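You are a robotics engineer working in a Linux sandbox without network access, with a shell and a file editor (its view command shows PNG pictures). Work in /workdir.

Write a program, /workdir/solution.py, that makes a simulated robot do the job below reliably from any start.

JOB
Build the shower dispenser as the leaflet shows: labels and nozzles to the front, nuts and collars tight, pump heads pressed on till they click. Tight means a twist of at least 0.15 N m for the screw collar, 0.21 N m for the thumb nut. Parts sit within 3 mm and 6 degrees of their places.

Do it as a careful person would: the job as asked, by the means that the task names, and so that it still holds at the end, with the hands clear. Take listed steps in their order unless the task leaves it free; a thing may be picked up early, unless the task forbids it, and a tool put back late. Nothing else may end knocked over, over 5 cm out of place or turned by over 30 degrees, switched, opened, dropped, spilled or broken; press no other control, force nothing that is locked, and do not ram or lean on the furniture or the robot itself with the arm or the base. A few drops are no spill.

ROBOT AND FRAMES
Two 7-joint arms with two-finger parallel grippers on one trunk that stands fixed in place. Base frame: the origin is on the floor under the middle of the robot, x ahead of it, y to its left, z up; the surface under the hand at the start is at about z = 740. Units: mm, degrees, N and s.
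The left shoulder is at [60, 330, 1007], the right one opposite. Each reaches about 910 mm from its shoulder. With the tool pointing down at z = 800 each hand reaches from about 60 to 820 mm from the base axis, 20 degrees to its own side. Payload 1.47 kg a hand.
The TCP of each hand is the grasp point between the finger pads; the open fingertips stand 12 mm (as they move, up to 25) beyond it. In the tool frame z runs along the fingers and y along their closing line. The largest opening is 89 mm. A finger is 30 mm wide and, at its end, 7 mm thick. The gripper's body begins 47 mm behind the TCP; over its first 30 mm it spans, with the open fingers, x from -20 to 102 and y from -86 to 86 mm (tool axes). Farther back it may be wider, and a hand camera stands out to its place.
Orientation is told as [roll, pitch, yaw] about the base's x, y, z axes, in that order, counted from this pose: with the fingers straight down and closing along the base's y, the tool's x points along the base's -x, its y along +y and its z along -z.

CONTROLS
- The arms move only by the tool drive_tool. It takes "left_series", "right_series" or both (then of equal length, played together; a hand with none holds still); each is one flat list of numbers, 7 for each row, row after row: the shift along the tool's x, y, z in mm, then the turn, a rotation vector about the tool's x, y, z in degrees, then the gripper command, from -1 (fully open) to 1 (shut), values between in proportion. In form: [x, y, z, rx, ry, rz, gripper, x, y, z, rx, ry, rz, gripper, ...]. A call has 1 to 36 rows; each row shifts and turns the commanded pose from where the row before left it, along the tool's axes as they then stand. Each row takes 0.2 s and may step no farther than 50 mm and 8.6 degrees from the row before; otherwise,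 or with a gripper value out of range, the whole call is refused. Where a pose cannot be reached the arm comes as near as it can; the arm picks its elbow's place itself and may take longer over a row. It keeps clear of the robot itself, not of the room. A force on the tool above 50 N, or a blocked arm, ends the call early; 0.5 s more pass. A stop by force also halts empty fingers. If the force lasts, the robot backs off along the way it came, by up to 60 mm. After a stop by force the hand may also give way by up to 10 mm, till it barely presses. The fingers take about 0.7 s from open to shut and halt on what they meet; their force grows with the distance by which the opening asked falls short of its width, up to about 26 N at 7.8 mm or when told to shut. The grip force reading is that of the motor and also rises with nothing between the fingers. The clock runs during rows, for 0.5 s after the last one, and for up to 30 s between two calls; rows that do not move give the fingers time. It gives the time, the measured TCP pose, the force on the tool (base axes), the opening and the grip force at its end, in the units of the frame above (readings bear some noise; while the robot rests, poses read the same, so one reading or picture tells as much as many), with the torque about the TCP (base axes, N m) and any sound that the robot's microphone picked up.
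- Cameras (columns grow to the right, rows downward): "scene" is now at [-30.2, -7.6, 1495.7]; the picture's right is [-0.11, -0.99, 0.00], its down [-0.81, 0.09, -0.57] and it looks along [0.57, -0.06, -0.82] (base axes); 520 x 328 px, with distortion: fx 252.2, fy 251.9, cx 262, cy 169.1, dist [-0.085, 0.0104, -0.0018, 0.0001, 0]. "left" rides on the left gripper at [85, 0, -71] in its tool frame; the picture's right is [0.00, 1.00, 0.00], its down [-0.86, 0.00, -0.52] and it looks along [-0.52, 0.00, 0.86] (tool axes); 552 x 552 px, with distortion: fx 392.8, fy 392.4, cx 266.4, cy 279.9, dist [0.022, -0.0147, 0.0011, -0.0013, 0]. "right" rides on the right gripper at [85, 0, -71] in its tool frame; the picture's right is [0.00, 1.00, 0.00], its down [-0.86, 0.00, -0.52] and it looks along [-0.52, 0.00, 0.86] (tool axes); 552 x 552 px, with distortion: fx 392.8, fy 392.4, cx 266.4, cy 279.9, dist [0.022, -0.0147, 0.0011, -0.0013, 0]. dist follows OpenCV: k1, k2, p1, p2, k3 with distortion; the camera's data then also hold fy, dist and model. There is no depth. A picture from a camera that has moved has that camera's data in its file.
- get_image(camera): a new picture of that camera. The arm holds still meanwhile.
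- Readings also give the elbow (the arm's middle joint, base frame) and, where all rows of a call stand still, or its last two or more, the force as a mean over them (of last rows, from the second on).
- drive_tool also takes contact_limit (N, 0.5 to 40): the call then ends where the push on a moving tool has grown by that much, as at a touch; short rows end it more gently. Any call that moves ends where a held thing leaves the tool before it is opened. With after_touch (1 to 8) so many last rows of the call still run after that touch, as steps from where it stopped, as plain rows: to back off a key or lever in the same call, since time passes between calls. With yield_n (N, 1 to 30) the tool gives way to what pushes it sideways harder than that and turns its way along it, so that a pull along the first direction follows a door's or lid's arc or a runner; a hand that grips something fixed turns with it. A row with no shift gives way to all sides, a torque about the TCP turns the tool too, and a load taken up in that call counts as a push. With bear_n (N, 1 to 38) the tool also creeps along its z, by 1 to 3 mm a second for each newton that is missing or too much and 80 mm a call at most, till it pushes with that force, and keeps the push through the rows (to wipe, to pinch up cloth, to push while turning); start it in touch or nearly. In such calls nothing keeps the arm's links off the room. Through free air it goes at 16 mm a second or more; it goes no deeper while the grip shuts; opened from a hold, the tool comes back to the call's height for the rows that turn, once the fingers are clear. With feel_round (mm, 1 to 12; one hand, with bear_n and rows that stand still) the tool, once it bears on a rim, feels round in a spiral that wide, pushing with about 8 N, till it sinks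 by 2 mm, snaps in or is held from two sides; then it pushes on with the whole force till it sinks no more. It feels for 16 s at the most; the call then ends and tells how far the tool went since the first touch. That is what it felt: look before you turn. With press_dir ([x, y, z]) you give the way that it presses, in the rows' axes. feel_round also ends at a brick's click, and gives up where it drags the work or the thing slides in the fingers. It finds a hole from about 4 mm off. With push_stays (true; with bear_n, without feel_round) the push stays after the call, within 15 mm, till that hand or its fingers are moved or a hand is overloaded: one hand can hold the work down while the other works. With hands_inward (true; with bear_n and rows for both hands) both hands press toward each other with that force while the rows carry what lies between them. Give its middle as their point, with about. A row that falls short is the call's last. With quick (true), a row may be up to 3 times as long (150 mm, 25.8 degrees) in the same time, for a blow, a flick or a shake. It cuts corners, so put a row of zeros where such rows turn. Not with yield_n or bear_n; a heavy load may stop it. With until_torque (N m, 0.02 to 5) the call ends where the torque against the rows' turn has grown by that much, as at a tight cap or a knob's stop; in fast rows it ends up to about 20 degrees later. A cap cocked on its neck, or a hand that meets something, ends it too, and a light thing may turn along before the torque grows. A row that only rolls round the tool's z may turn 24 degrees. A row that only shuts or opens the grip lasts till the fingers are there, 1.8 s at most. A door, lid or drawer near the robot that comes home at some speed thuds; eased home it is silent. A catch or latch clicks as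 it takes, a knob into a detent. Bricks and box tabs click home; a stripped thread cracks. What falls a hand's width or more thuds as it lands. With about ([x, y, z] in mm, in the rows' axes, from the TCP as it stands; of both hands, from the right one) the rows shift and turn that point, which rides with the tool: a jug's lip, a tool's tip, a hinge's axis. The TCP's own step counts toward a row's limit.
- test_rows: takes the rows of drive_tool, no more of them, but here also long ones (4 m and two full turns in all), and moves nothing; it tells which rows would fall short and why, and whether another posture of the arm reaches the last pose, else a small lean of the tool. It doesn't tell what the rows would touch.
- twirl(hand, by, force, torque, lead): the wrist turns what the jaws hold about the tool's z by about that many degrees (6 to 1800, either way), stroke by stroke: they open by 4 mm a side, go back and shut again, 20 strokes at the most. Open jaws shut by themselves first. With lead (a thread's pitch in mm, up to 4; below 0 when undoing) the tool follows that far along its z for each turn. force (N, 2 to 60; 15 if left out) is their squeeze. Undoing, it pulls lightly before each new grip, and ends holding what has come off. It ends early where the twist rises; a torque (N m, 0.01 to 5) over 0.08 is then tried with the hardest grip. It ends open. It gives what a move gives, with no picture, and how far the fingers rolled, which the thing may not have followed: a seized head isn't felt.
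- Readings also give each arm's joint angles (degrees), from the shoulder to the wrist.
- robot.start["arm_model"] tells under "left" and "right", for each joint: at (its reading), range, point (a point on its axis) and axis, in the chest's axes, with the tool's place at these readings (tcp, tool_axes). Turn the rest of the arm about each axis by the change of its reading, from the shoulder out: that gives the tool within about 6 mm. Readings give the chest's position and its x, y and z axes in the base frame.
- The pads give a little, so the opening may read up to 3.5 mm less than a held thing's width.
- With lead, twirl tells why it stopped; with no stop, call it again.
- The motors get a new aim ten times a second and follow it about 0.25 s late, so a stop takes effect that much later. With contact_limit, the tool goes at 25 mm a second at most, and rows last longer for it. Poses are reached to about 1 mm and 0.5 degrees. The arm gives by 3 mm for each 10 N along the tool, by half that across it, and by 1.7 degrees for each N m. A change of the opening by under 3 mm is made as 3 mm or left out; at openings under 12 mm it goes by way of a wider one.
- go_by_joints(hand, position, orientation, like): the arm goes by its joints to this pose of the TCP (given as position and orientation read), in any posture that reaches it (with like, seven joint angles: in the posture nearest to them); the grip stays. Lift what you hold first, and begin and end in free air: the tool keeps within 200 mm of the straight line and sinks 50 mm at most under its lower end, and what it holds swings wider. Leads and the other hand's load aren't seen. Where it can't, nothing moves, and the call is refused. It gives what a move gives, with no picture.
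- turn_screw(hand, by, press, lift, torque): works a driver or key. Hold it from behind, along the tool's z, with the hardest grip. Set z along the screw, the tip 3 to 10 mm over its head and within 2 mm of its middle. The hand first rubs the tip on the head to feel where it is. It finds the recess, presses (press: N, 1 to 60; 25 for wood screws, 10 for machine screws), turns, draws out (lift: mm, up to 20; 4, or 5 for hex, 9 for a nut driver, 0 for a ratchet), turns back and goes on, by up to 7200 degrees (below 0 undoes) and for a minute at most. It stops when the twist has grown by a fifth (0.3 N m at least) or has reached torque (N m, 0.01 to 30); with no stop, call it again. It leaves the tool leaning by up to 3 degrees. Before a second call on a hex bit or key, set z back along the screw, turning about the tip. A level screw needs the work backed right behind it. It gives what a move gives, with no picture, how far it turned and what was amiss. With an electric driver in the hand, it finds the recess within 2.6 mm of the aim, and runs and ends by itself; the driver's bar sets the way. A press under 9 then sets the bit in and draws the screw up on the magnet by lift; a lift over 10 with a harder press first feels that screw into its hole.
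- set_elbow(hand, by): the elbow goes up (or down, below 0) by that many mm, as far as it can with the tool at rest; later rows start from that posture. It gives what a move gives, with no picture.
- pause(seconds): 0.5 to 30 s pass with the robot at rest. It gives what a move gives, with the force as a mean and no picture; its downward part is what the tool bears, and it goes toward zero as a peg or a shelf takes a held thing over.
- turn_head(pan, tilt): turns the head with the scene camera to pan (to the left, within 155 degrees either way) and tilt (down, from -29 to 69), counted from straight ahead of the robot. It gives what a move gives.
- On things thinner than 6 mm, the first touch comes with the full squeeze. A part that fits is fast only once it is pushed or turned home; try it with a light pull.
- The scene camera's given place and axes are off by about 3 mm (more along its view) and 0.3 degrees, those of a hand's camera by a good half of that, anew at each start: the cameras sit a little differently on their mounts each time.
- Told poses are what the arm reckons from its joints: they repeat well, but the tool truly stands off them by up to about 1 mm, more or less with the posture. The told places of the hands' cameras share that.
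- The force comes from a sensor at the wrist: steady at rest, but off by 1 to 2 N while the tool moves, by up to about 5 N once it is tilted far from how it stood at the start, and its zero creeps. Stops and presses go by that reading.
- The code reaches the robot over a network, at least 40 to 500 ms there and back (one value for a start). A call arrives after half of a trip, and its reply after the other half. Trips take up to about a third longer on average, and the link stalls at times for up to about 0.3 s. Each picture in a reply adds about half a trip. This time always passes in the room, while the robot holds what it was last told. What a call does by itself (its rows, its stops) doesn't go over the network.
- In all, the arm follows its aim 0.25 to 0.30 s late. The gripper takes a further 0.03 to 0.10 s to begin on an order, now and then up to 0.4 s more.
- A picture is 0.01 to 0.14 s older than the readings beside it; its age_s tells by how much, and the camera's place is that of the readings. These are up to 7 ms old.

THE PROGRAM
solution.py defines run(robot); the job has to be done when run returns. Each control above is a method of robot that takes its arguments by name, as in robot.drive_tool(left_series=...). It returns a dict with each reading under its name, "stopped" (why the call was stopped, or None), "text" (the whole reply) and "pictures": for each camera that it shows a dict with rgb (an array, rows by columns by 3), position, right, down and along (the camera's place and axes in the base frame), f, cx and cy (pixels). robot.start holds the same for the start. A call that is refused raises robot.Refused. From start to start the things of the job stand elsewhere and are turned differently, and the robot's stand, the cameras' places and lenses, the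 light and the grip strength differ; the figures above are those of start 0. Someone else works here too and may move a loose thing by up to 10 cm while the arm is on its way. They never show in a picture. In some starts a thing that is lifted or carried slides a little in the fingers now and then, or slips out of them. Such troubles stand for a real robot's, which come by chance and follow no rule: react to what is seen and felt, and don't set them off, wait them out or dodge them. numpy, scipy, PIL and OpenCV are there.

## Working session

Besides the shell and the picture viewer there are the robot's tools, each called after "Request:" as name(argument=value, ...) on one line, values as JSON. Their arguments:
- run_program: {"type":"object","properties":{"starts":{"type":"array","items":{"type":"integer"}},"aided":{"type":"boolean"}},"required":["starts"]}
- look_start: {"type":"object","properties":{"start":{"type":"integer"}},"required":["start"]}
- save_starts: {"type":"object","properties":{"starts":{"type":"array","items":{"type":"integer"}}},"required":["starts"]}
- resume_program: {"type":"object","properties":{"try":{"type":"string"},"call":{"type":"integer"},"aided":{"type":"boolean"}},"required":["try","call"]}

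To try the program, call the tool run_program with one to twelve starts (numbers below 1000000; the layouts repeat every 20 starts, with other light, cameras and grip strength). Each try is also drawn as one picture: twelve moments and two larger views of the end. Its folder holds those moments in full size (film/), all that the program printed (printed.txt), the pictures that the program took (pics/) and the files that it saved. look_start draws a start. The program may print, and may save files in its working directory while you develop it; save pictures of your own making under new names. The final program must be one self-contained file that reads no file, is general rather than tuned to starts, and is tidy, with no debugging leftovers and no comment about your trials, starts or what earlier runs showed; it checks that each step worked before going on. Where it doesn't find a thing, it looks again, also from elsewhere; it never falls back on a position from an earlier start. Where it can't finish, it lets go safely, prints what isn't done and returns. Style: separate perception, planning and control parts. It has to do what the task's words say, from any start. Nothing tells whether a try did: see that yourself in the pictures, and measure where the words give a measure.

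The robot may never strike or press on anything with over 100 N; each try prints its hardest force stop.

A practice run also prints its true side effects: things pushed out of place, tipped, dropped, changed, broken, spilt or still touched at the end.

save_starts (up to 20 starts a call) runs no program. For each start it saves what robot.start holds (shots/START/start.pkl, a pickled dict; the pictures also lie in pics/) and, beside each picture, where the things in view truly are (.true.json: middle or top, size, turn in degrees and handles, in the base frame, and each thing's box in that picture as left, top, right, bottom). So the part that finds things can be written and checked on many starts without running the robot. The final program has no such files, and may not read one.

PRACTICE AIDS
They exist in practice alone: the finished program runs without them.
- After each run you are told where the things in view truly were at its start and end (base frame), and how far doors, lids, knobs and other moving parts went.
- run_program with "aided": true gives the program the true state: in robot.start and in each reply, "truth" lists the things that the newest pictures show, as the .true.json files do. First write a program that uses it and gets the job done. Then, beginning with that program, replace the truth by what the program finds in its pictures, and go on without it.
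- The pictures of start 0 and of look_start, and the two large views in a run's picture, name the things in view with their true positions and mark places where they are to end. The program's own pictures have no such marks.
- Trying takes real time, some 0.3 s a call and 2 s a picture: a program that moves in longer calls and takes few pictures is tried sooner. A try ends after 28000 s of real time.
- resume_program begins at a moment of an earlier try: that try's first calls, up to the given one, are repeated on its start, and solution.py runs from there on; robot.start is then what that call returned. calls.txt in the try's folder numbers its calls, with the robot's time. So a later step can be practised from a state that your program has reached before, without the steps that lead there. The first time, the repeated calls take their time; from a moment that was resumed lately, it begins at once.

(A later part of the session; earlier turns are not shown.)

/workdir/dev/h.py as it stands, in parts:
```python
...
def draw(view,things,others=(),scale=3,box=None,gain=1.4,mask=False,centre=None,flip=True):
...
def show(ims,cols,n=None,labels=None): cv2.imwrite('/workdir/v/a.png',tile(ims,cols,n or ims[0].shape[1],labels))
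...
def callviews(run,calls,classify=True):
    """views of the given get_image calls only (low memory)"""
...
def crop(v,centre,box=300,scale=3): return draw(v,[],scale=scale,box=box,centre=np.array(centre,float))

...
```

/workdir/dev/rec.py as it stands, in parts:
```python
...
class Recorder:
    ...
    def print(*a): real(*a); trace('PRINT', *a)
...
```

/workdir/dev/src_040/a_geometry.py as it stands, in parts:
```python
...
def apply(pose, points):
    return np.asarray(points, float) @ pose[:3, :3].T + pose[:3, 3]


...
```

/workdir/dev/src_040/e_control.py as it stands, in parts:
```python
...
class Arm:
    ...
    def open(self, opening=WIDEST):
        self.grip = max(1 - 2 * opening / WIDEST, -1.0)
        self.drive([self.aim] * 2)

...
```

```bash
cd /workdir; for s in 58 60 62; do echo == $s; grep -n -B12 "askew" runs/040_start$s/trace.txt | grep -v "sight\|route\|built\| on " | cut -c1-200; done
```

```text
== 58
264-1157 width 21.6 [-0.1,0.3,0.1,0.,-0.1,-0.2]
265-1159 gripped 0.73 [-0.2,0.1,0.6] [0.2,0.,0.,0.,0.,0.1]
267-1165 held 0.78 0.78 103 [0.,0.,0.3,0.,0.,-0.2] [0.,0.,0.2] [0.,0.,0.1]
270-1171 held 0.75 0.75 102 [-0.6,0.2,0.6,0.,0.,-18.3] [0.2,-0.4,-0.5] [0.1,0.3,0.2]
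273-1176 touch h=5.9 [0.8,-0.1] [-0.1,-0.4,1.4] 
274-1177 touch h=-0.6 [1.6,0.4] [-4.,-3.8,16.7] snap
275-1181 confirm 0.81 109 [-0.2,-0.1,0.3,0.,0.,18.8]
276:1181 PRINT Trouble: the head of the blue bottle sits askew.
--
325-1402 width 42.0 [0.,0.,0.8,-0.1,0.,-0.1]
326-1404 gripped 1.00 [0.3,0.1,-0.7] [-1.2,0.,0.,0.,0.,0.]
328-1415 held 0.95 0.97 59 [-2.4,0.,0.3,0.,0.,-0.1] [-0.1,0.,-0.7] [0.,1.,0.1]
330-1421 held 1.00 1.00 59 [0.2,0.,-0.1,0.,0.,-0.1] [0.,0.,0.] [0.,0.2,0.1]
332-1426 touch h=0.1 [-0.5,-0.4] [0.3,-0.8,1.7] 
333-1430 confirm 0.82 107 [0.8,-0.6,1.1,0.,0.,0.]
334-1441 confirm 0.86 108 [0.,-0.1,0.2,0.,0.,0.8]
335-1449 confirm 0.82 118 [-0.1,0.,0.3,0.,0.,-0.2]
336-1457 confirm 0.78 106 [-0.1,-0.1,0.6,0.,0.,7.]
337:1457 PRINT Trouble: the head of the blue bottle sits askew.
== 60
302-1013 width 42.0 [-0.2,0.3,0.,0.1,-0.2,-0.1]
303-1015 gripped 1.00 [0.3,0.1,-0.4] [-0.9,0.,0.,0.,0.,0.]
305-1025 held 0.95 0.97 65 [-2.5,0.,-4.7,0.,0.,-0.1] [-0.1,-0.1,-5.7] [0.,1.8,0.1]
307-1029 held 0.94 0.96 67 [0.4,0.,-0.2,0.,0.,0.] [0.,0.,-0.1] [0.,-0.6,0.]
309-1031 touch h=-0.1 [0.2,-0.2] [1.8,1.3,1.9] 
310-1035 confirm 0.99 107 [-0.1,0.1,-0.1,0.,0.,0.]
311-1046 confirm 0.87 107 [0.1,0.,0.,0.,0.,-0.3]
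312-1054 confirm 0.73 101 [0.2,0.1,-0.1,0.,0.,6.6]
313:1054 PRINT Trouble: the head of the green bottle sits askew.
== 62
233-989 width 21.8 [0.2,-0.3,0.4,0.,0.,0.2]
234-991 gripped 0.84 [0.2,0.,0.5] [0.2,0.,0.,0.,0.,25.3]
236-998 held 0.88 0.74 66 [0.1,0.,0.2,0.,0.,21.] [-0.2,0.,0.] [0.1,-0.2,0.2]
239-1002 held 0.94 0.88 64 [0.2,-0.1,0.2,0.,0.,20.2] [-0.1,0.,0.] [0.,-0.2,-0.1]
242-1007 touch h=6.7 [0.6,0.1] [-3.,0.8,0.9] 
243-1008 touch h=-0.4 [0.6,0.] [-3.3,0.6,1.3] snap
244-1012 confirm 0.78 110 [0.,-0.8,0.9,0.,0.,-17.]
245:1012 PRINT Trouble: the head of the green bottle sits askew.
--
397-1953 identify pump head [(37, 0, 903), (36, 0, 903), (36, 0, 903), (26, 89, 863)] [(38, 0, 903), (38, 0, 903), (38, 0, 903)]
398-1953 survey 23 []
399-1953 short right
400-1954 PLAN head of the green bottle left 0.0 [560.6,-48.4,903.2] 0.0 tilt 0.0
404-1974 width 21.8 [-0.2,0.,-0.1,0.1,-0.1,-2.6]
405-1976 gripped 0.73 [-0.1,0.2,0.3] [0.,0.,0.,0.,0.,-9.8]
406-1981 touch h=0.2 [0.4,0.1] [0.1,1.1,1.5] 
407-1982 touch h=0.0 [0.5,-0.1] [0.8,3.3,17.9] 
408-1986 confirm 0.83 121 [0.,0.1,0.8,0.,0.,9.1]
409:1986 PRINT Trouble: the head of the green bottle sits askew.
```

```bash
cd /workdir; grep -n "^def \|^class " src/c_perception.py; sed -n '/^def fit_thing/,/^def find_label/p' src/c_perception.py
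```

```text
21:class View:
119:def table_colour(views):
125:def visible_edges(thing, view, others):
142:def find_edges(view, rows, reach):
164:class Fit:
171:def fit_pose(pose, views, edges_in, spread, reaches, pivot=(0, 0, 0), axes=None):
210:def weighed(before, fit, view, spread):
218:def kept_level(before, fit, view):
224:def fit_thing(thing, views, others, spread, reaches=(8, 5, 3, 2, 2), axes=None):
231:def fit_closely(thing, views, others, spread, axes=None, around=2.5):
246:def fit_together(things, views, others, spread):
262:def fit_gripped(thing, grasp, view, tool, others):
276:def fit_held(thing, view, tool, others):
288:def camera_mount(pictures):
296:def colour_match(thing, views, others):
316:def colour_spill(thing, views, others, doubt):
330:class Slice:
357:def stencils(kind, pose, height):
366:def likely_poses(kind, rest, levels, count, allowed):
387:def depths(thing, other, points):
395:def turned_round(thing):
402:def propped_up(thing):
412:def jostled(thing):
419:def place_of(thing, places):
424:def judged(thing, views, others, spread, reaches):
438:def ranked(guesses, views, others, spread, reaches=FAR_REACHES):
443:def label_contrast(thing, views, others):
461:def find_label(thing, views, others):
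478:class World:
def fit_thing(thing, views, others, spread, reaches=(8, 5, 3, 2, 2), axes=None):
    others = [other for other in others if other is not thing]
    views = [view for view in views if view.shows(apply(thing.pose, thing.kind.skin[::11])).any()]
    return fit_pose(thing.pose, views, lambda pose, view: visible_edges(Thing(thing.kind, pose), view, others),
                    spread, reaches, thing.kind.centre, axes)


def fit_closely(thing, views, others, spread, axes=None, around=2.5):
    """Fits a thing to close pictures from several beginnings, as its edges may be taken for each other."""
    turn = np.eye(3) if axes is None else axes[:3, :3]
    fits = [fit_thing(thing, views, others, spread, CLOSE_REACHES, axes)]
    for shift in [np.zeros(3), *np.diag(np.minimum(spread[:3], around)), *-np.diag(np.minimum(spread[:3], around))]:
        if not 0 < norm(shift) <= 1:
            begin = Thing(thing.kind, frame(turn @ shift) @ thing.pose)
            fits.append(fit_thing(begin, views, others, spread, (6, 4, 3, 2, 2), axes))
    best = max(fits, key=lambda fit: fit.support).pose
    for yaw in both_ways(4, 8, 12, 16, 20, 25) if spread[5] > 1 else []:
        begin = Thing(thing.kind, best @ frame(turn=yaw * turn[:, 2] @ best[:3, :3]))
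        fits.append(fit_thing(begin, views, others, spread, (5, 3, 2, 2), axes))
    return max(fits, key=lambda fit: fit.support)


def fit_together(things, views, others, spread):
    """Fits things that are joined as one body, and moves them all."""
    local = [inv(things[0].pose) @ thing.pose for thing in things]

    def edges_in(pose, view):
        posed = [Thing(thing.kind, pose @ place) for thing, place in zip(things, local)]
        return np.vstack([moved_edges(place, visible_edges(one, view, [o for o in posed if o is not one] + others))
                          for one, place in zip(posed, local)])

    fit = fit_pose(things[0].pose, views, edges_in, spread, (7, 4, 3, 2))
    pose = kept_level(things[0].pose, fit, views[-1])
    for thing, place in zip(things, local):
        thing.pose = pose @ place
    return fit


def fit_gripped(thing, grasp, view, tool, others):
    """Where a thing is once the fingers have shut on it, and have drawn it straight between them."""
    planned = thing.pose @ grasp.hold
    middle = planned[:3, 3]
    turn = np.degrees(np.cross(planned[:3, 1], tool[:3, 1]))
    shift = tool[:3, 1] * ((tool[:3, 3] - middle) @ tool[:3, 1])
    drawn = Thing(thing.kind, frame(middle + shift, turn) @ frame(-middle) @ thing.pose)
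    level = frame(turn=(0, 0, heading(tool[:3, 1]) - 90))
    is_round = not thing.kind.solids[0].inner.any() and (thing.kind is HEAD or thing.lean > 10)
    fit = fit_closely(drawn, [view], others, (1, 0.2, 1, 0, 0, 2 * is_round), level)
    trace(f"gripped {fit.support:.2f}", change(drawn.pose, fit.pose)[:3], change(drawn.pose, kept_level(drawn.pose, fit, view), level))  #DEV
    return kept_level(drawn.pose, fit, view)


def fit_held(thing, view, tool, others):
    """Where a held thing is: it may have slid down between the pads, or rolled or turned between them."""
    level = frame(turn=(0, 0, heading(tool[:3, 1]) - 90))
    slid = fit_closely(thing, [view], others, (5, 0.3, 5, 0, 0, 3 if thing.kind is HEAD else 0.5), level, 5)
    turned = fit_closely(thing, [view], others, (5, 0.3, 5, 0.5, 6, 1), tool, 5)
    trace(f"held {slid.support:.2f} {turned.support:.2f} {slid.count}", change(thing.pose, slid.pose), change(thing.pose, weighed(thing.pose, slid, view, (0.3, 0.3, 3)))[:3], change(thing.pose, turned.pose, tool)[3:])  #DEV
    has_turned = turned.support > slid.support + 0.12 and gap_between(turned.pose, thing.pose)[1] > 2.5
    if has_turned or (thing.kind.swings and turned.support > 0.8):
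        return turned
    return replace(slid, pose=weighed(thing.pose, slid, view, (0.3, 0.3, 3)))


def camera_mount(pictures):
    """Where a hand's camera really sits on its tool, from the open fingers in its pictures."""
    rows = finger_edges()
    fit = fit_pose(np.eye(4), [View(picture, CAMERA_MOUNT) for picture in pictures], lambda pose, view: rows,
                   np.array((2, 2, 2, 0.15, 0.15, 0.15)) / np.sqrt(len(pictures)), (20, 20, 10, 5, 3, 2))
    return inv(fit.pose) @ CAMERA_MOUNT


def colour_match(thing, views, others):
    """How well the pictures show the thing's tones where its surface should be, from 0 to 1."""
    total = weight = 0.0
    for solid in thing.kind.solids:
        normals = solid.normals @ thing.pose[:3, :3].T
        points = apply(thing.pose, solid.skin)
        stride = len(points) // 1500 + 1
        points, normals = points[::stride], normals[::stride]
        inner = points + unit(apply(thing.pose, (solid.low + solid.high) / 2) - points)
        for view in views if solid.tone == thing.kind.tone else []:
            ways = unit(view.eye - points)
            facing = (ways * normals).sum(1)
            mirrors_table = (solid.tone == "chrome") & (2 * facing * normals[:, 2] < ways[:, 2])
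            seen = (facing > 0.3) & ~mirrors_table & view.shows(points, others)
            share = facing[seen] * stride / norm(view.eye - thing.centre) ** 2
            total += share @ view.sample(view.tones[solid.tone], view.project(inner[seen])) / 255
            weight += share.sum()
    return total / weight if weight else 0.0


def colour_spill(thing, views, others, doubt):
    """How much of the thing's tone shows just outside its outline; the doubt counts for grey on grey."""
    values, greys = [np.zeros(1)], [other for other in others if {other.kind.tone, thing.kind.tone} <= set(GREYS)]
    for view in views:
        rows = moved_edges(thing.pose, visible_edges(thing, view, others))
        out = unit(np.cross(rows[:, 3:6], rows[:, :3] - view.eye))
        beside = rows[:, :3] + 4 * out * np.sign((out * rows[:, 6:9]).sum(1))[:, None]
        beyond = beside + 400 * unit(beside - view.eye)
        clear = view.shows(beyond, [thing])
        tone = view.sample(view.tones[thing.kind.tone], view.project(beside[clear])) / 255
        values.append(np.where(view.shows(beyond[clear], greys), tone, np.minimum(tone, doubt)))
    return np.concatenate(values).mean()


class Slice:
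    """What the pictures show on a level plane, unless against a backdrop: a map for each tone."""

    CELL = 2.0

    def __init__(self, views, others, height, area, backdrops=()):
        (x0, x1), (y0, y1) = area
        x, y = np.meshgrid(np.arange(x0, x1, self.CELL), np.arange(y0, y1, self.CELL), indexing="ij")
        self.points = np.dstack([x, y, np.full_like(x, TABLE + height)])
        flat, self.looks = self.points.reshape(-1, 3), []
        for view in views:
            pixels = view.project(flat)
            beyond = flat + (flat - view.eye) * height / (view.eye[2] - TABLE - height)
            index = np.flatnonzero(view.shows(flat, others, pixels) & view.shows(beyond, backdrops, pixels, 8))
            share = norm(flat[index] - view.eye, axis=1) ** -3.0
            self.looks.append((view, np.int32(index), np.float32(pixels[index]), np.float32(share)))

    def tone(self, tone):
        """The tone's likelihood in each cell, and which cells were seen at all."""
        total, weight = np.zeros((2, self.points[..., 0].size))
        for view, index, pixels, share in self.looks:
            total[index] += share * view.sample(view.tones[tone], pixels) / 255
            weight[index] += share
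        shape = self.points.shape[:2]
        return np.float32(total / (weight + 1e-15)).reshape(shape), np.float32(weight > 0).reshape(shape)


def stencils(kind, pose, height):
    """The cells inside a resting thing at a height, and those of a band round it."""
    cells = int((kind.radius + 12) / Slice.CELL)
    x, y = np.mgrid[-cells:cells + 1, -cells:cells + 1] * Slice.CELL
    points = apply(inv(pose), np.c_[x.ravel(), y.ravel(), np.full(x.size, height)])
    away = np.min([solid.distance(points) for solid in kind.solids], 0).reshape(x.shape)
    return np.float32(away < 0.3), np.float32((away > 4) & (away < 11))


def likely_poses(kind, rest, levels, count, allowed):
    """The best few poses, by tone alone, of a kind that rests in a given way."""
    yaws = np.arange(-rest.turns / 2, rest.turns / 2 + 0.1, min(15.0, 600 / kind.radius))
    scores = np.zeros((len(yaws), *levels[0].points.shape[:2]), np.float32)
    for level, height in zip(levels, rest.heights):
        maps = level.tone(kind.tone)
        for sign, shape in zip((1, -1), stencils(kind, rest.pose, height)):
            for score, yaw in zip(scores, yaws):
                turn = cv2.getRotationMatrix2D((len(shape) // 2,) * 2, float(yaw), 1)
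                turned = cv2.warpAffine(shape, turn, shape.shape)
                total, cover = (cv2.filter2D(image, -1, turned, borderType=cv2.BORDER_CONSTANT) for image in maps)
                score += sign * total / np.maximum(cover, 0.7 * turned.sum()) / len(levels)
    places = levels[0].points - (0, 0, rest.heights[0])
    best, which, poses = scores.max(0) * allowed(places), scores.argmax(0), []
    while len(poses) < count and best.max() > 0.15:
        cell = np.unravel_index(best.argmax(), best.shape)
        poses.append(frame(places[cell], (0, 0, yaws[which[cell]])) @ rest.pose)
        best[norm(places - places[cell], axis=2) < 25] = 0
    return poses


def depths(thing, other, points):
    """How far points of a thing are outside another thing; below zero inside."""
    if norm(thing.centre - other.centre) > thing.kind.radius + other.kind.radius:
        return np.full(1, np.inf)
    points = apply(inv(other.pose) @ thing.pose, points)
    return np.min([solid.distance(points) for solid in other.kind.solids], 0)


def turned_round(thing):
    """Guesses at a thing that looks as if it lay so, but lies end for end."""
    body = thing.kind.solids[0]
    for middle in (thing.centre, apply(thing.pose, (body.low + body.high) / 2)):
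        yield Thing(thing.kind, frame(middle, (0, 0, 180)) @ frame(-middle) @ thing.pose)


def propped_up(thing):
    """Guesses at a thing that looks as if it lay so, but is raised at one side."""
    corners = apply(thing.pose, thing.kind.corners)
    for axis, angle in itertools.product(thing.pose[:3, :3].T, both_ways(12, 25, 40, 58)):
        if abs(axis[2]) < 0.5:
            turn = frame(turn=angle * unit(axis * (1, 1, 0)))
            foot = corners[apply(turn, corners)[:, 2].argmin()]
            yield Thing(thing.kind, frame((*foot[:2], thing.foot)) @ turn @ frame(-foot) @ thing.pose)


def jostled(thing):
    """Guesses that are a little aside from a thing, or a little more tipped."""
    for axis in [*np.eye(3), *-np.eye(3)]:
        yield Thing(thing.kind, frame(11 * axis) @ thing.pose)
        yield Thing(thing.kind, frame(thing.centre, 14 * axis) @ frame(-thing.centre) @ thing.pose)


def place_of(thing, places):
    """The one of the places that a thing is at, whichever way up it seems to be; None if it is at none."""
    return next((place for place in places if norm(thing.centre - place.centre) < 9), None)


def judged(thing, views, others, spread, reaches):
    """Fits a guessed thing to the pictures. Gives its merit, from 0 to 1, and the thing."""
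    others = [other for other in others if other is not thing]
    fit = fit_thing(thing, views, others, spread, reaches)
    fitted, support = Thing(thing.kind, fit.pose), fit.support
    if reaches is CLOSE_REACHES and fit.count:
        fits = [fit_thing(fitted, [view], others, (0.3, 0.3, 0.3, 0, 0, 0), (3, 2)) for view in views]
        support = sum(one.support * one.count for one in fits) / max(sum(one.count for one in fits), 1)
    colour = colour_match(fitted, views, others) * (1 - colour_spill(fitted, views, others, 1 - support))
    sunk = (thing.foot if -5.5 < fitted.foot - thing.foot < 4 else max(fitted.foot, TABLE)) - fitted.foot
    merit = support * colour * min(fit.count / 40, 1) * np.interp(sunk, (1.5, 5), (1, 0.6))
    return merit, Thing(thing.kind, raised(fit.pose, sunk))


def ranked(guesses, views, others, spread, reaches=FAR_REACHES):
    """The guessed things, fitted to the pictures, with their merits, the best first."""
    return sorted((judged(guess, views, others, spread, reaches) for guess in guesses), key=lambda entry: -entry[0])


def label_contrast(thing, views, others):
    """How much of the thing's colour is missing where its label should be; None if that is not seen."""
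    label, best, contrast = thing.kind.label, 2.5e-4, None
    for view in views:
        way = view.eye - apply(thing.pose, label.printed.mean(0))
        facing = -unit(way) @ thing.pose[:3, 0]
        patches = [apply(thing.pose, points) for points in (label.printed, label.bare)]
        patches = [view.project(points[view.shows(points, others)]) for points in patches]
        worth = facing / norm(way) * len(patches[0]) / len(label.printed)
        if facing > 0.15 and len(patches[0]) >= 15 and len(patches[1]) >= 7 and worth > best:
            tones = [view.sample(view.tones["bare " + thing.kind.tone], pixels).mean() for pixels in patches]
            colours = [view.colours(pixels).mean(0) for pixels in patches]
            inside, outside = (tone * np.ptp(colour) / colour.max() for tone, colour in zip(tones, colours))
            if tones[1] > 130:
                best, contrast = worth, 1 - inside / outside
    return contrast


def find_label(thing, views, others):
```

```bash
cd /workdir; sed -n '/^def head/,/^HEAD/p' src/b_models.py | head -90; grep -n "HEAD" src/b_models.py
```

```text
def head_kind():
    nozzle = frame((0, 0, 13.4), (0, -90, 0))
    spout = nozzle @ frame((0, 0, 26), (0, -28, 0))
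    solids = [cylinder(11, 0, 18.5, "chrome", (0, 2), creases=(1, 2)),
              cylinder(3.3, 11, 27, "chrome", at=nozzle), cylinder(3.1, 0, 7, "chrome", at=spout)]
    rests = [Rest((13, 18), 360, slack=33), *(Rest((9, 19), 360, (side, -14), 10) for side in (90, -90)),
             Rest((19,), 360, (0, 90), 18), Rest((8, 18), 360, (180, 0), 5)]
    holds = (grasps(22, (0, 0, 9.5), (6, 4), (0, 180))
             + grasps(22, (0, 0, 9.5), (6, 4), (-15, 15, 165, 195), TILTS[1:-1], cost=1.5)
             + grasps(22, (0, 0, 7), (6, 3), (0, 180), **FALLEN)
             + grasps(6.6, (-27, 0, 12), (4,), (0, 180), [*TILTS[1:-1], 180], (0, -4, 4), 9, False)
             + grasps(44.6, (-11.3, 0, 12.8), (4.4,), (90, 270), both_ways(0, 20, 40, 180), both_ways(0, 5, 9),
                      10, False))
    for side in (1, -1):
        holds += grasps(43.7, (-12.25, -side * 3.75, 12.5), (3.2, 2.3), (90 - side * 14, 270 - side * 14),
                        both_ways(60, 75, 90, 105, 120), both_ways(0, 6, 11.5, 12.6), 4, False)
    return Kind("pump head", solids, rests, [(ring(4.2, (0, 0, 0), 1, 12), DOWN)], holds)


def tag_kind(colour):
    plate = Solid((1.8, 21), 1, [(0.5, 0), (0, 0.5), (0, 39.7), (0.15, 39.9)], colour, creases=(2, 3), step=2)
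    across = np.linspace(-15, 15, 21)
    label = Label(grid([-2], across, (26, 27, 28, 29)), grid([-2], across, (20, 21, 34, 35)), (1, 0, 0), 0.25)
    holds = (grasps(42, (0, 0, 34), (7, 4), (0,), (-40, -32, -25, 35, 45, 55), (0, -5, 5))
             + grasps(42, (-0.9, 0, 38), (0,), (0,), (75, 67, 58), (-15,), 2)
             + grasps(42, (-0.9, 0, 20), (0,), (0,), (90,), both_ways(0, 12, 24), 8, False)
             + grasps(42, (0, 0, 20), (4,), (0,), (30, 50, 70, 110), both_ways(0, 8, 16), 8, False))
    for quarter, width in enumerate((42, 40, 42, 40)):
        about_middle = frame((0, 0, 20), (90 * quarter, 0, 0))
        moving = grasps(width, (0, 0, 14), (7,), (0,), both_ways(20, 45, 65), (0,), 9, False)
        for height in (17, 5, -8):
            moving += grasps(width, (-0.9, 0, height), (0,), (0,), (70, 58, 45), (-15,), 9, False)
        holds += [replace(grasp, hold=about_middle @ grasp.hold) for grasp in moving]
    rests = [Rest((2,), 90, (0, 90), 40), Rest((8, 33), 180)]
    return Kind(colour + " tag", [plate], rests, [], holds, 180, label, swings=True)


BASE, LEAFLET, BAR = base_kind(), leaflet_kind(), bar_kind()
NUT, INSERT, COLLAR, HEAD = nut_kind(), insert_kind(), collar_kind(), head_kind()
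BOTTLES = {colour: bottle_kind(colour) for colour in COLOURS}
TAGS = {colour: tag_kind(colour) for colour in COLOURS}
STAND = Kind("stand of the inserts", [block((-27, 27), (-79, 79), (0, 104), "wood", 2, step=5)],
             [Rest((5, 98), 180)])
RACK = Kind("rack of the tags", [block((-18, 18), (-87, 87), (0, 19), "wood", 2, step=4)], [Rest((10,), 180)])
BAR_REST = Kind("rest of the bar", [block((-25, 25), (y - 5, y + 5), (0, 11.5), "wood", step=3) for y in (-96.5, 96.5)]
                + [block((-6, 6), (-91, 91), (0, 3), "wood", step=3)], [])
HOLDERS = {INSERT: (STAND, 11.5), **{tag: (RACK, 5.0) for tag in TAGS.values()}}    # with the height in them
HOLDER_PLACES = (-55.0, 0.0, 55.0)
STOCK = {**dict.fromkeys([BASE, LEAFLET, STAND, RACK, *BOTTLES.values()], 1), INSERT: 3,
         **dict.fromkeys([*TAGS.values(), BAR], 1), NUT: 2, COLLAR: 3, HEAD: 3}             # the large things first


@dataclass(eq=False)
class Step:
    """One part's place in the dispenser."""
    name: str
    kind: Kind
    seat: tuple             # in the base's frame
    entry: float            # this far above its seat, the part first meets what it goes on
    loose: float = 0.0      # this far above its seat, it is let go, screwed or pressed
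    on: "Step" = None       # the part that it is centred on, if not the base
    lead: float = 0.0       # the pitch of its thread
    torque: float = 0.0
    clicks: bool = False
    slack: float = 4.0      # it has gone in if it is less than this above where it is let go
    part: Thing = None      # the part, once it is in place


def leaflet_steps():
    """The steps of the leaflet, in their order."""
    bottles = [Step(f"{c} bottle", BOTTLES[c], (0, y, 6), 16, slack=6) for c, y in COLOURS.items()]
    bar = Step("locking bar", BAR, (0, 0, 106.5), 21.5, 6)
    nuts = [Step(f"{side} thumb nut", NUT, (0, y, 111.5), 14.5, 6.3, lead=1.0, torque=0.3)
            for side, y in zip(SIDE, POSTS)]
    inserts = [Step(f"insert of the {b.name}", INSERT, (0, b.seat[1], 34.5), 93.5, on=b, slack=14) for b in bottles]
    collars = [Step(f"collar of the {b.name}", COLLAR, (0, b.seat[1], 117), 45.5, 5.8, b, 3.0, 0.22, slack=2.2)
               for b in bottles]
    heads = [Step(f"head of the {b.name}", HEAD, (0, b.seat[1], 154), 8.5, on=insert, clicks=True)
             for b, insert in zip(bottles, inserts)]
    tags = [Step(f"{c} tag", TAGS[c], (-48, y, 6), 16, 5) for c, y in COLOURS.items()]
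    return [*bottles, bar, *nuts, *inserts, *collars, *heads, *tags]
263:NUT, INSERT, COLLAR, HEAD = nut_kind(), insert_kind(), collar_kind(), head_kind()
274:         **dict.fromkeys([*TAGS.values(), BAR], 1), NUT: 2, COLLAR: 3, HEAD: 3}             # the large things first
302:    heads = [Step(f"head of the {b.name}", HEAD, (0, b.seat[1], 154), 8.5, on=insert, clicks=True)
```

```bash
cd /workdir; sed -n '160,222p' src/c_perception.py; OMP_NUM_THREADS=1 python3 - <<'E'
exec(open('dev/h.py').read())
ims=[]
for run,calls in (('040_start58',[1159,1165,1171,1181]),('040_start62',[991,998,1002,1012]),('040_start60',[1054]),('040_start58',[1457]),('040_start62',[1976,1986])):
    V=callviews(run,calls)
    for c in calls:
        v=V[c]; p=apply(v.tool,(0,0,0)) if c not in (1181,1012,1986) else apply(v.tool,(0,0,35))
        if c in (1054,1457): ims.append(cv2.resize(draw(v,[],scale=1),(400,400)))
        else: ims.append(crop(v,p,400,2))
show(ims,4)
E
```

```text
    return pixels + np.where(found, offset, 0)[:, None] * across, across, np.where(found, peak, 0)


@dataclass
class Fit:
    pose: np.ndarray
    support: float      # the share of the expected edges that the pictures show
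    count: int          # how many edge points were looked for
    middle: np.ndarray  # their mean


def fit_pose(pose, views, edges_in, spread, reaches, pivot=(0, 0, 0), axes=None):
    """Shifts and turns a pose, within the spread, till its edges lie on those in the pictures.

    edges_in(pose, view) gives the edge rows. The spread is (x, y, z, rx, ry, rz), along the axes given.
    """
    spread = np.array(spread, float)
    free = np.flatnonzero(spread > 0)
    about = frame(apply(pose, pivot))
    about[:3, :3] = np.eye(3) if axes is None else axes[:3, :3]
    local = inv(about) @ pose

    def posed(values):
        change = np.zeros(6)
        change[free] = values
        return about @ frame(change[:3], change[3:]) @ local

    values, prior = np.zeros(len(free)), np.diag(spread[free] ** -2.0)
    for reach in reaches:
        here = posed(values)
        seen = [(view, edges_in(here, view)) for view in views]
        seen = [(view, rows, *find_edges(view, moved_edges(here, rows), reach)) for view, rows in seen if len(rows)]
        if not seen:
            return Fit(here, 0.0, 0, about[:3, 3])

        def misses(trial):
            return np.concatenate([((view.project(apply(trial, rows[:, :3])) - pixels) * across).sum(1)
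                                   for view, rows, pixels, across, _ in seen])

        miss, strength = misses(here), np.concatenate([item[4] for item in seen])
        slopes = np.stack([(misses(posed(values + 0.01 * e)) - miss) / 0.01 for e in np.eye(len(free))], 1)
        step = np.zeros(len(free))
        for share in (0.6, 0.4, 0.3, 0.2, 0.2):
            weight = np.minimum(strength / 5, 1) / (1 + ((miss + slopes @ step) / (reach * share)) ** 2) ** 2
            step = -np.linalg.solve((slopes.T * weight) @ slopes + prior, (slopes.T * weight) @ miss + prior @ values)
        values, miss = values + step, miss + slopes @ step
    middle = apply(posed(values), np.vstack([item[1][:, :3] for item in seen]).mean(0))
    return Fit(posed(values), float(np.mean((np.abs(miss) < 1.0) & (strength > 2))), len(miss), middle)


def weighed(before, fit, view, spread):
    """Weighs a fit against the place known before: a picture tells direction well, and distance poorly."""
    ray, known = unit(fit.middle - view.eye), np.diag(np.square(spread))
    shift = fit.middle - apply(before @ inv(fit.pose), fit.middle)
    taken = known @ np.linalg.solve(known + 0.1 ** 2 * np.eye(3) + 1.5 ** 2 * np.outer(ray, ray), shift)
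    return frame(taken - shift) @ fit.pose


def kept_level(before, fit, view):
    """The fitted pose of a thing whose height is known."""
    pose = weighed(before, fit, view, (20, 20, 0.5))
    return raised(pose, before[2, 3] - pose[2, 3])
Traceback (most recent call last):
  File "<stdin>", line 6, in <module>
KeyError: 1054
```

View /workdir/v/a.png

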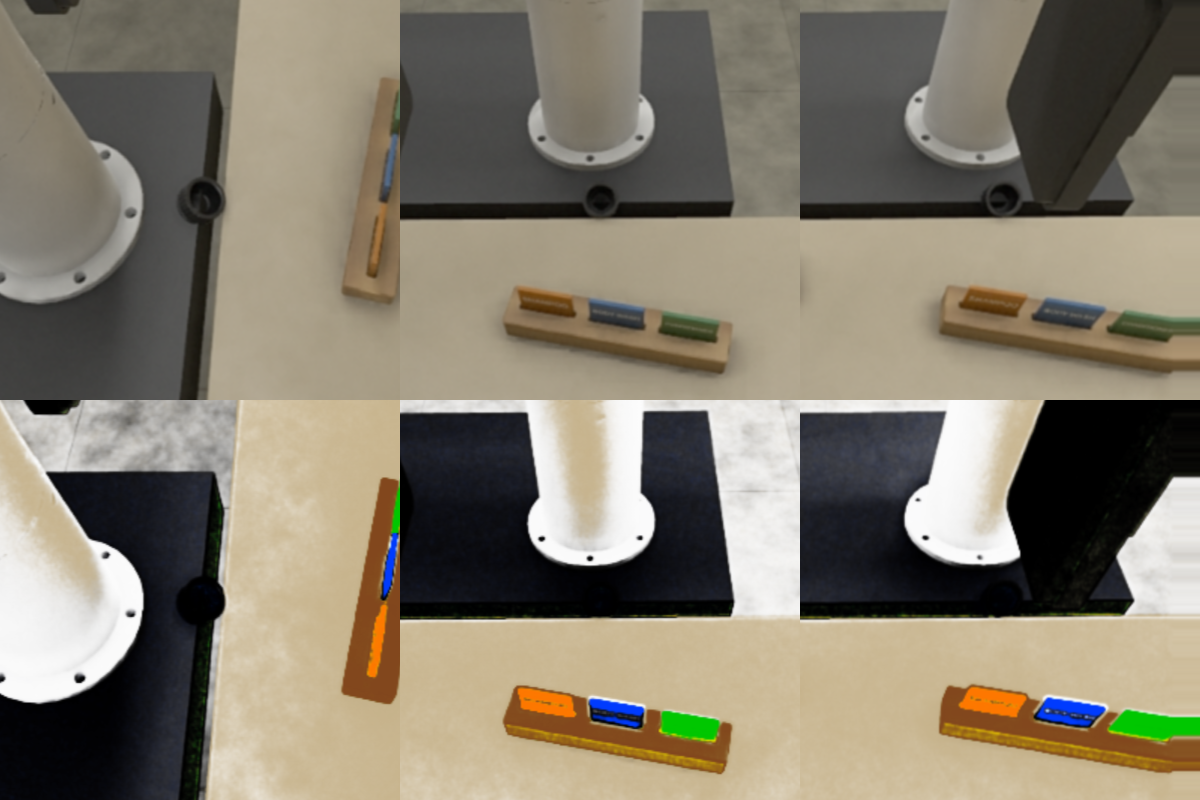

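```bash
cd /workdir; OMP_NUM_THREADS=1 python3 - <<'E'
exec(open('dev/h.py').read())
ims=[]
for run,calls in (('040_start58',[1159,1165,1171,1181]),('040_start62',[991,998,1002,1012]),('040_start60',[1051,1052,1053,1054,1050,1049]),('040_start58',[1454,1455,1456,1453]),('040_start62',[1976,1986])):
    V=callviews(run,calls)
    for c in V:
        v=V[c]; p=apply(v.tool,(0,0,0)) if c not in (1181,1012,1986) else apply(v.tool,(0,0,35))
        if 1045<c<1055 or 1450<c<1458: ims.append(cv2.resize(draw(v,[],scale=2)[252:852,252:852],(400,400)))
        else: ims.append(crop(v,p,400,2))
        print(run,c)
show(ims,4)
E
```

```text
040_start58 1159
040_start58 1165
040_start58 1171
040_start58 1181
040_start62 991
040_start62 998
040_start62 1002
040_start62 1012
040_start60 1051
040_start58 1454
040_start62 1976
040_start62 1986
```

View /workdir/v/a.png

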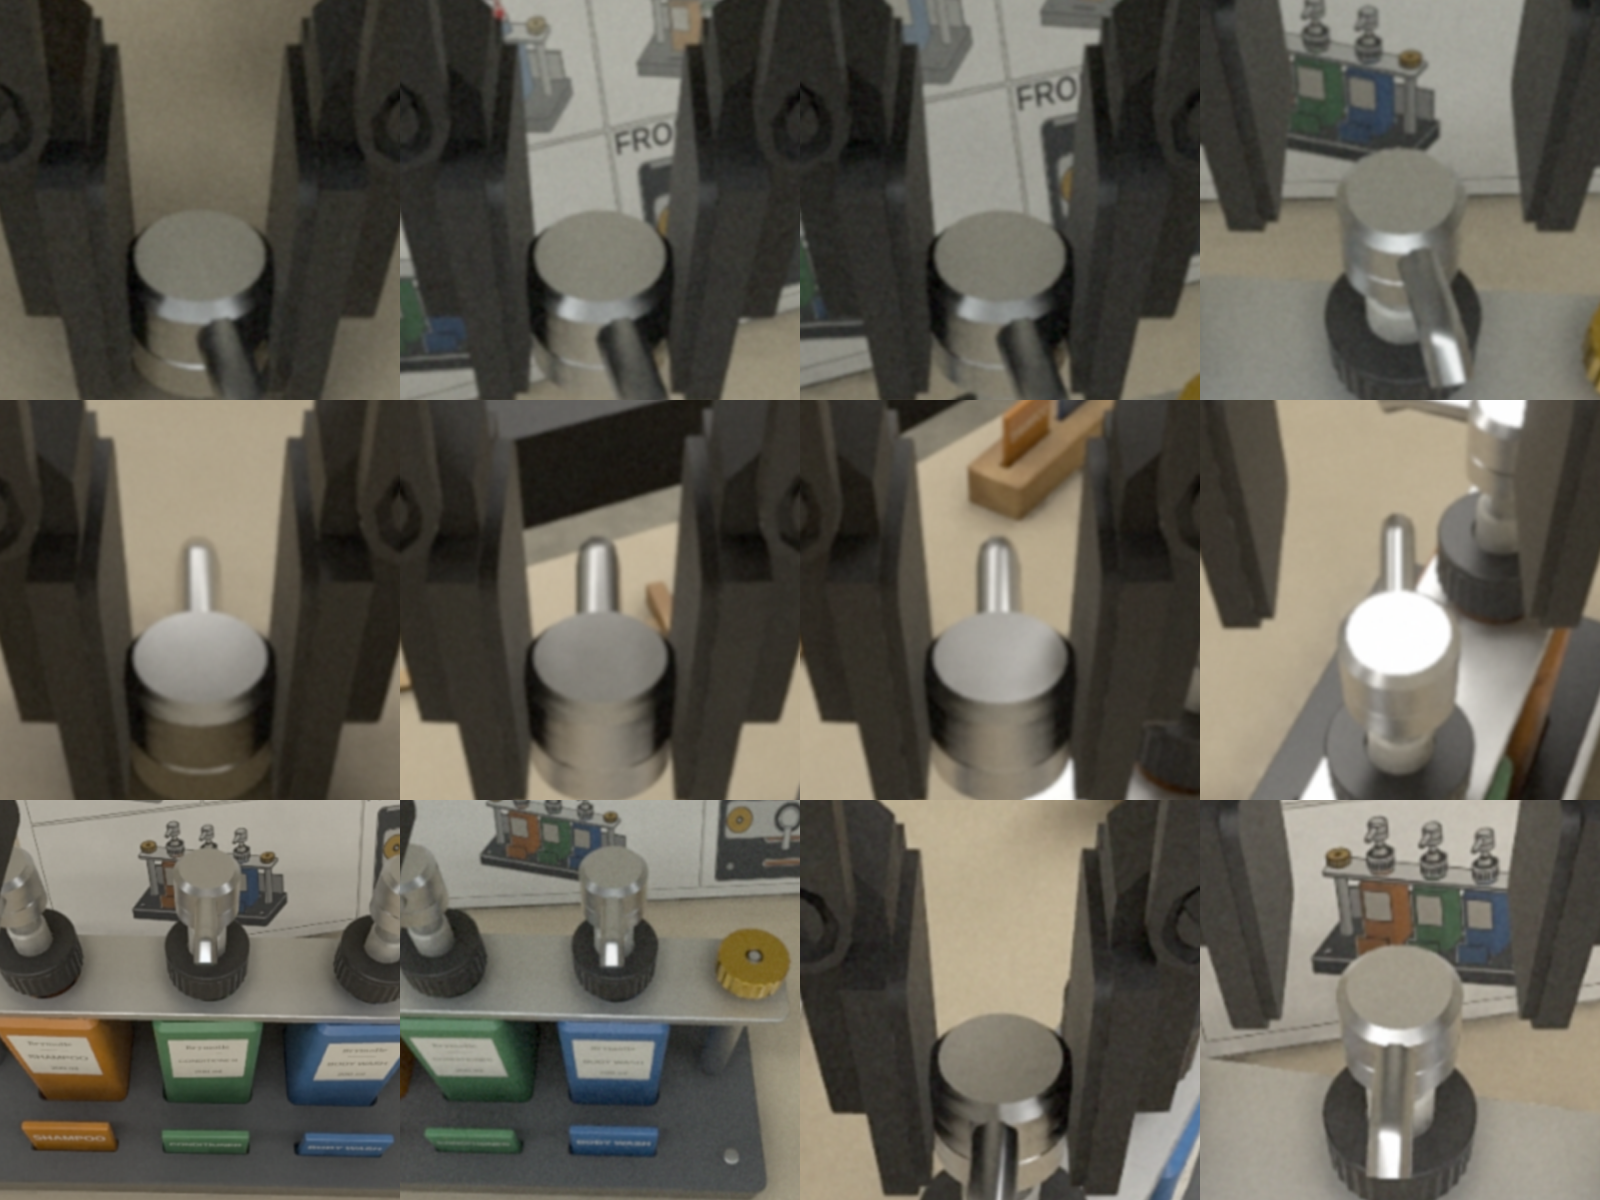

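```bash
cd /workdir; sed -n '125,160p' src/c_perception.py; cat dev/rec.py; ls runs | cut -c1-3 | uniq -c | tail -12
```

```text
def visible_edges(thing, view, others):
    """The edge rows of a thing, in its own frame, that the view should show."""
    eye, solids = apply(inv(thing.pose), view.eye), thing.kind.solids
    groups = [(solid.edges(eye), solid) for solid in solids]
    groups += [(rows[unit(eye - rows[:, :3]) @ normal > 0.25], None) for rows, normal in thing.kind.marks]
    kept = []
    for rows, owner in groups:
        points = rows[:, :3] + (0 if owner else 3) * unit(eye - rows[:, :3])
        for solid in solids:
            if solid is not owner:
                seen = ~solid.hides(eye, points, 0.1)
                rows, points = rows[seen], points[seen]
        kept.append(rows)
    rows = np.vstack(kept)
    return rows[view.shows(apply(thing.pose, rows[:, :3]), others)] if len(rows) else rows


def find_edges(view, rows, reach):
    """Looks across each edge row for the picture's edge. Gives pixels, normals and strengths."""
    pixels = view.project(rows[:, :3])
    along = unit(view.project(rows[:, :3] + 0.2 * rows[:, 3:6]) - pixels)
    across = np.c_[along[:, 1], -along[:, 0]]
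    outward = view.project(rows[:, :3] + 0.2 * rows[:, 6:9]) - pixels
    across *= np.where((across * outward).sum(1) < 0, -1, 1)[:, None]
    steps = np.arange(-reach - 1, reach + 1.01, 0.5)
    path = pixels[:, None] + steps[None, :, None] * across[:, None]
    profile = sum(view.colours(path + k * along[:, None]) for k in (-1, 0, 1)) / 3
    change, steps = profile[:, 2:] - profile[:, :-2], steps[1:-1]
    slope = np.where(rows[:, 9:] == 0, norm(change, axis=2) / 1.7, change.mean(2) * rows[:, 9:])
    is_peak = (slope[:, 1:-1] >= slope[:, :-2]) & (slope[:, 1:-1] > slope[:, 2:])
    merit = np.where(is_peak, slope[:, 1:-1] * np.exp(-0.5 * (steps[1:-1] / reach) ** 2), 0)
    best, each = merit.argmax(1) + 1, np.arange(len(rows))
    before, peak, after = (slope[each, best + k] for k in (-1, 0, 1))
    offset = steps[best] + 0.25 * (before - after) / np.minimum(before - 2 * peak + after, -1e-6)
    found = merit.max(1) > 0.8
    return pixels + np.where(found, offset, 0)[:, None] * across, across, np.where(found, peak, 0)


# ---- development recorder (never part of the final file)
import pickle as _pickle, time as _time
DEBUG = []
_trace = []; _count = [0]
def trace(*a):
    f = lambda v: np.array2string(np.round(v, 1) + 0.0, separator=',', suppress_small=True).replace(' ', '') if isinstance(v, np.ndarray) else '%.1f' % v if isinstance(v, float) else str(v)
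    if _trace: _trace[0].write(f'{_count[0]} ' + ' '.join(map(f, a)) + '\n'); _trace[0].flush()
    elif VERBOSE: __builtins__.print(*map(f, a)) if hasattr(__builtins__, 'print') else __builtins__['print'](*map(f, a))
VERBOSE = False
def dump(what, world, **items):
    def plain(v):
        if isinstance(v, Thing): return (v.kind.name, v.pose)
        if isinstance(v, View): return v.call
        return [plain(x) for x in v] if isinstance(v, list) else v
    if _trace:
        with open('dumps.pkl', 'ab') as f: _pickle.dump(dict(what=what, call=_count[0], things=plain(world.things), table=world.table, **{k: plain(v) for k, v in items.items()}), f)
def change(a, b, axes=None):
    R = np.eye(3) if axes is None else axes[:3, :3]
    return np.r_[(b - a)[:3, 3] @ R, turn_of(b @ inv(a)) @ R]
class Recorder:
    def __init__(s, robot):
        s.robot = robot; s.Refused = robot.Refused; s.start = robot.start; s.file = open('log.pkl', 'wb')
        _trace.append(open('trace.txt', 'w'))
        s.put('start', {}, robot.start)
    def put(s, name, kw, r):
        if isinstance(r, dict):
            r = dict(r)
            if r.get('pictures'): r['pictures'] = {k: dict(p, rgb=np.asarray(p['rgb'])) for k, p in r['pictures'].items()}
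            if r.get('heard') and 'snap' not in str(r['heard']): trace('HEARD', r['heard'])
        _pickle.dump((name, kw, r), s.file); s.file.flush()
    def __getattr__(s, name):
        def call(**kw):
            _count[0] += 1
            try: r = getattr(s.robot, name)(**kw)
            except s.Refused as e:
                s.put(name, kw, 'REFUSED ' + str(e)); trace('REFUSED', name, e); raise
            for p in (r.get('pictures') or {}).values(): p['call'] = _count[0]
            s.put(name, kw, r); return r
        return call
_run = run
def run(robot):
    global print
    real = print
    def print(*a): real(*a); trace('PRINT', *a)
    _run(Recorder(robot))
      6 029
      6 030
      1 031
      1 032
      1 033
      1 034
      6 035
      4 036
      6 037
      6 038
      6 039
     12 040
```

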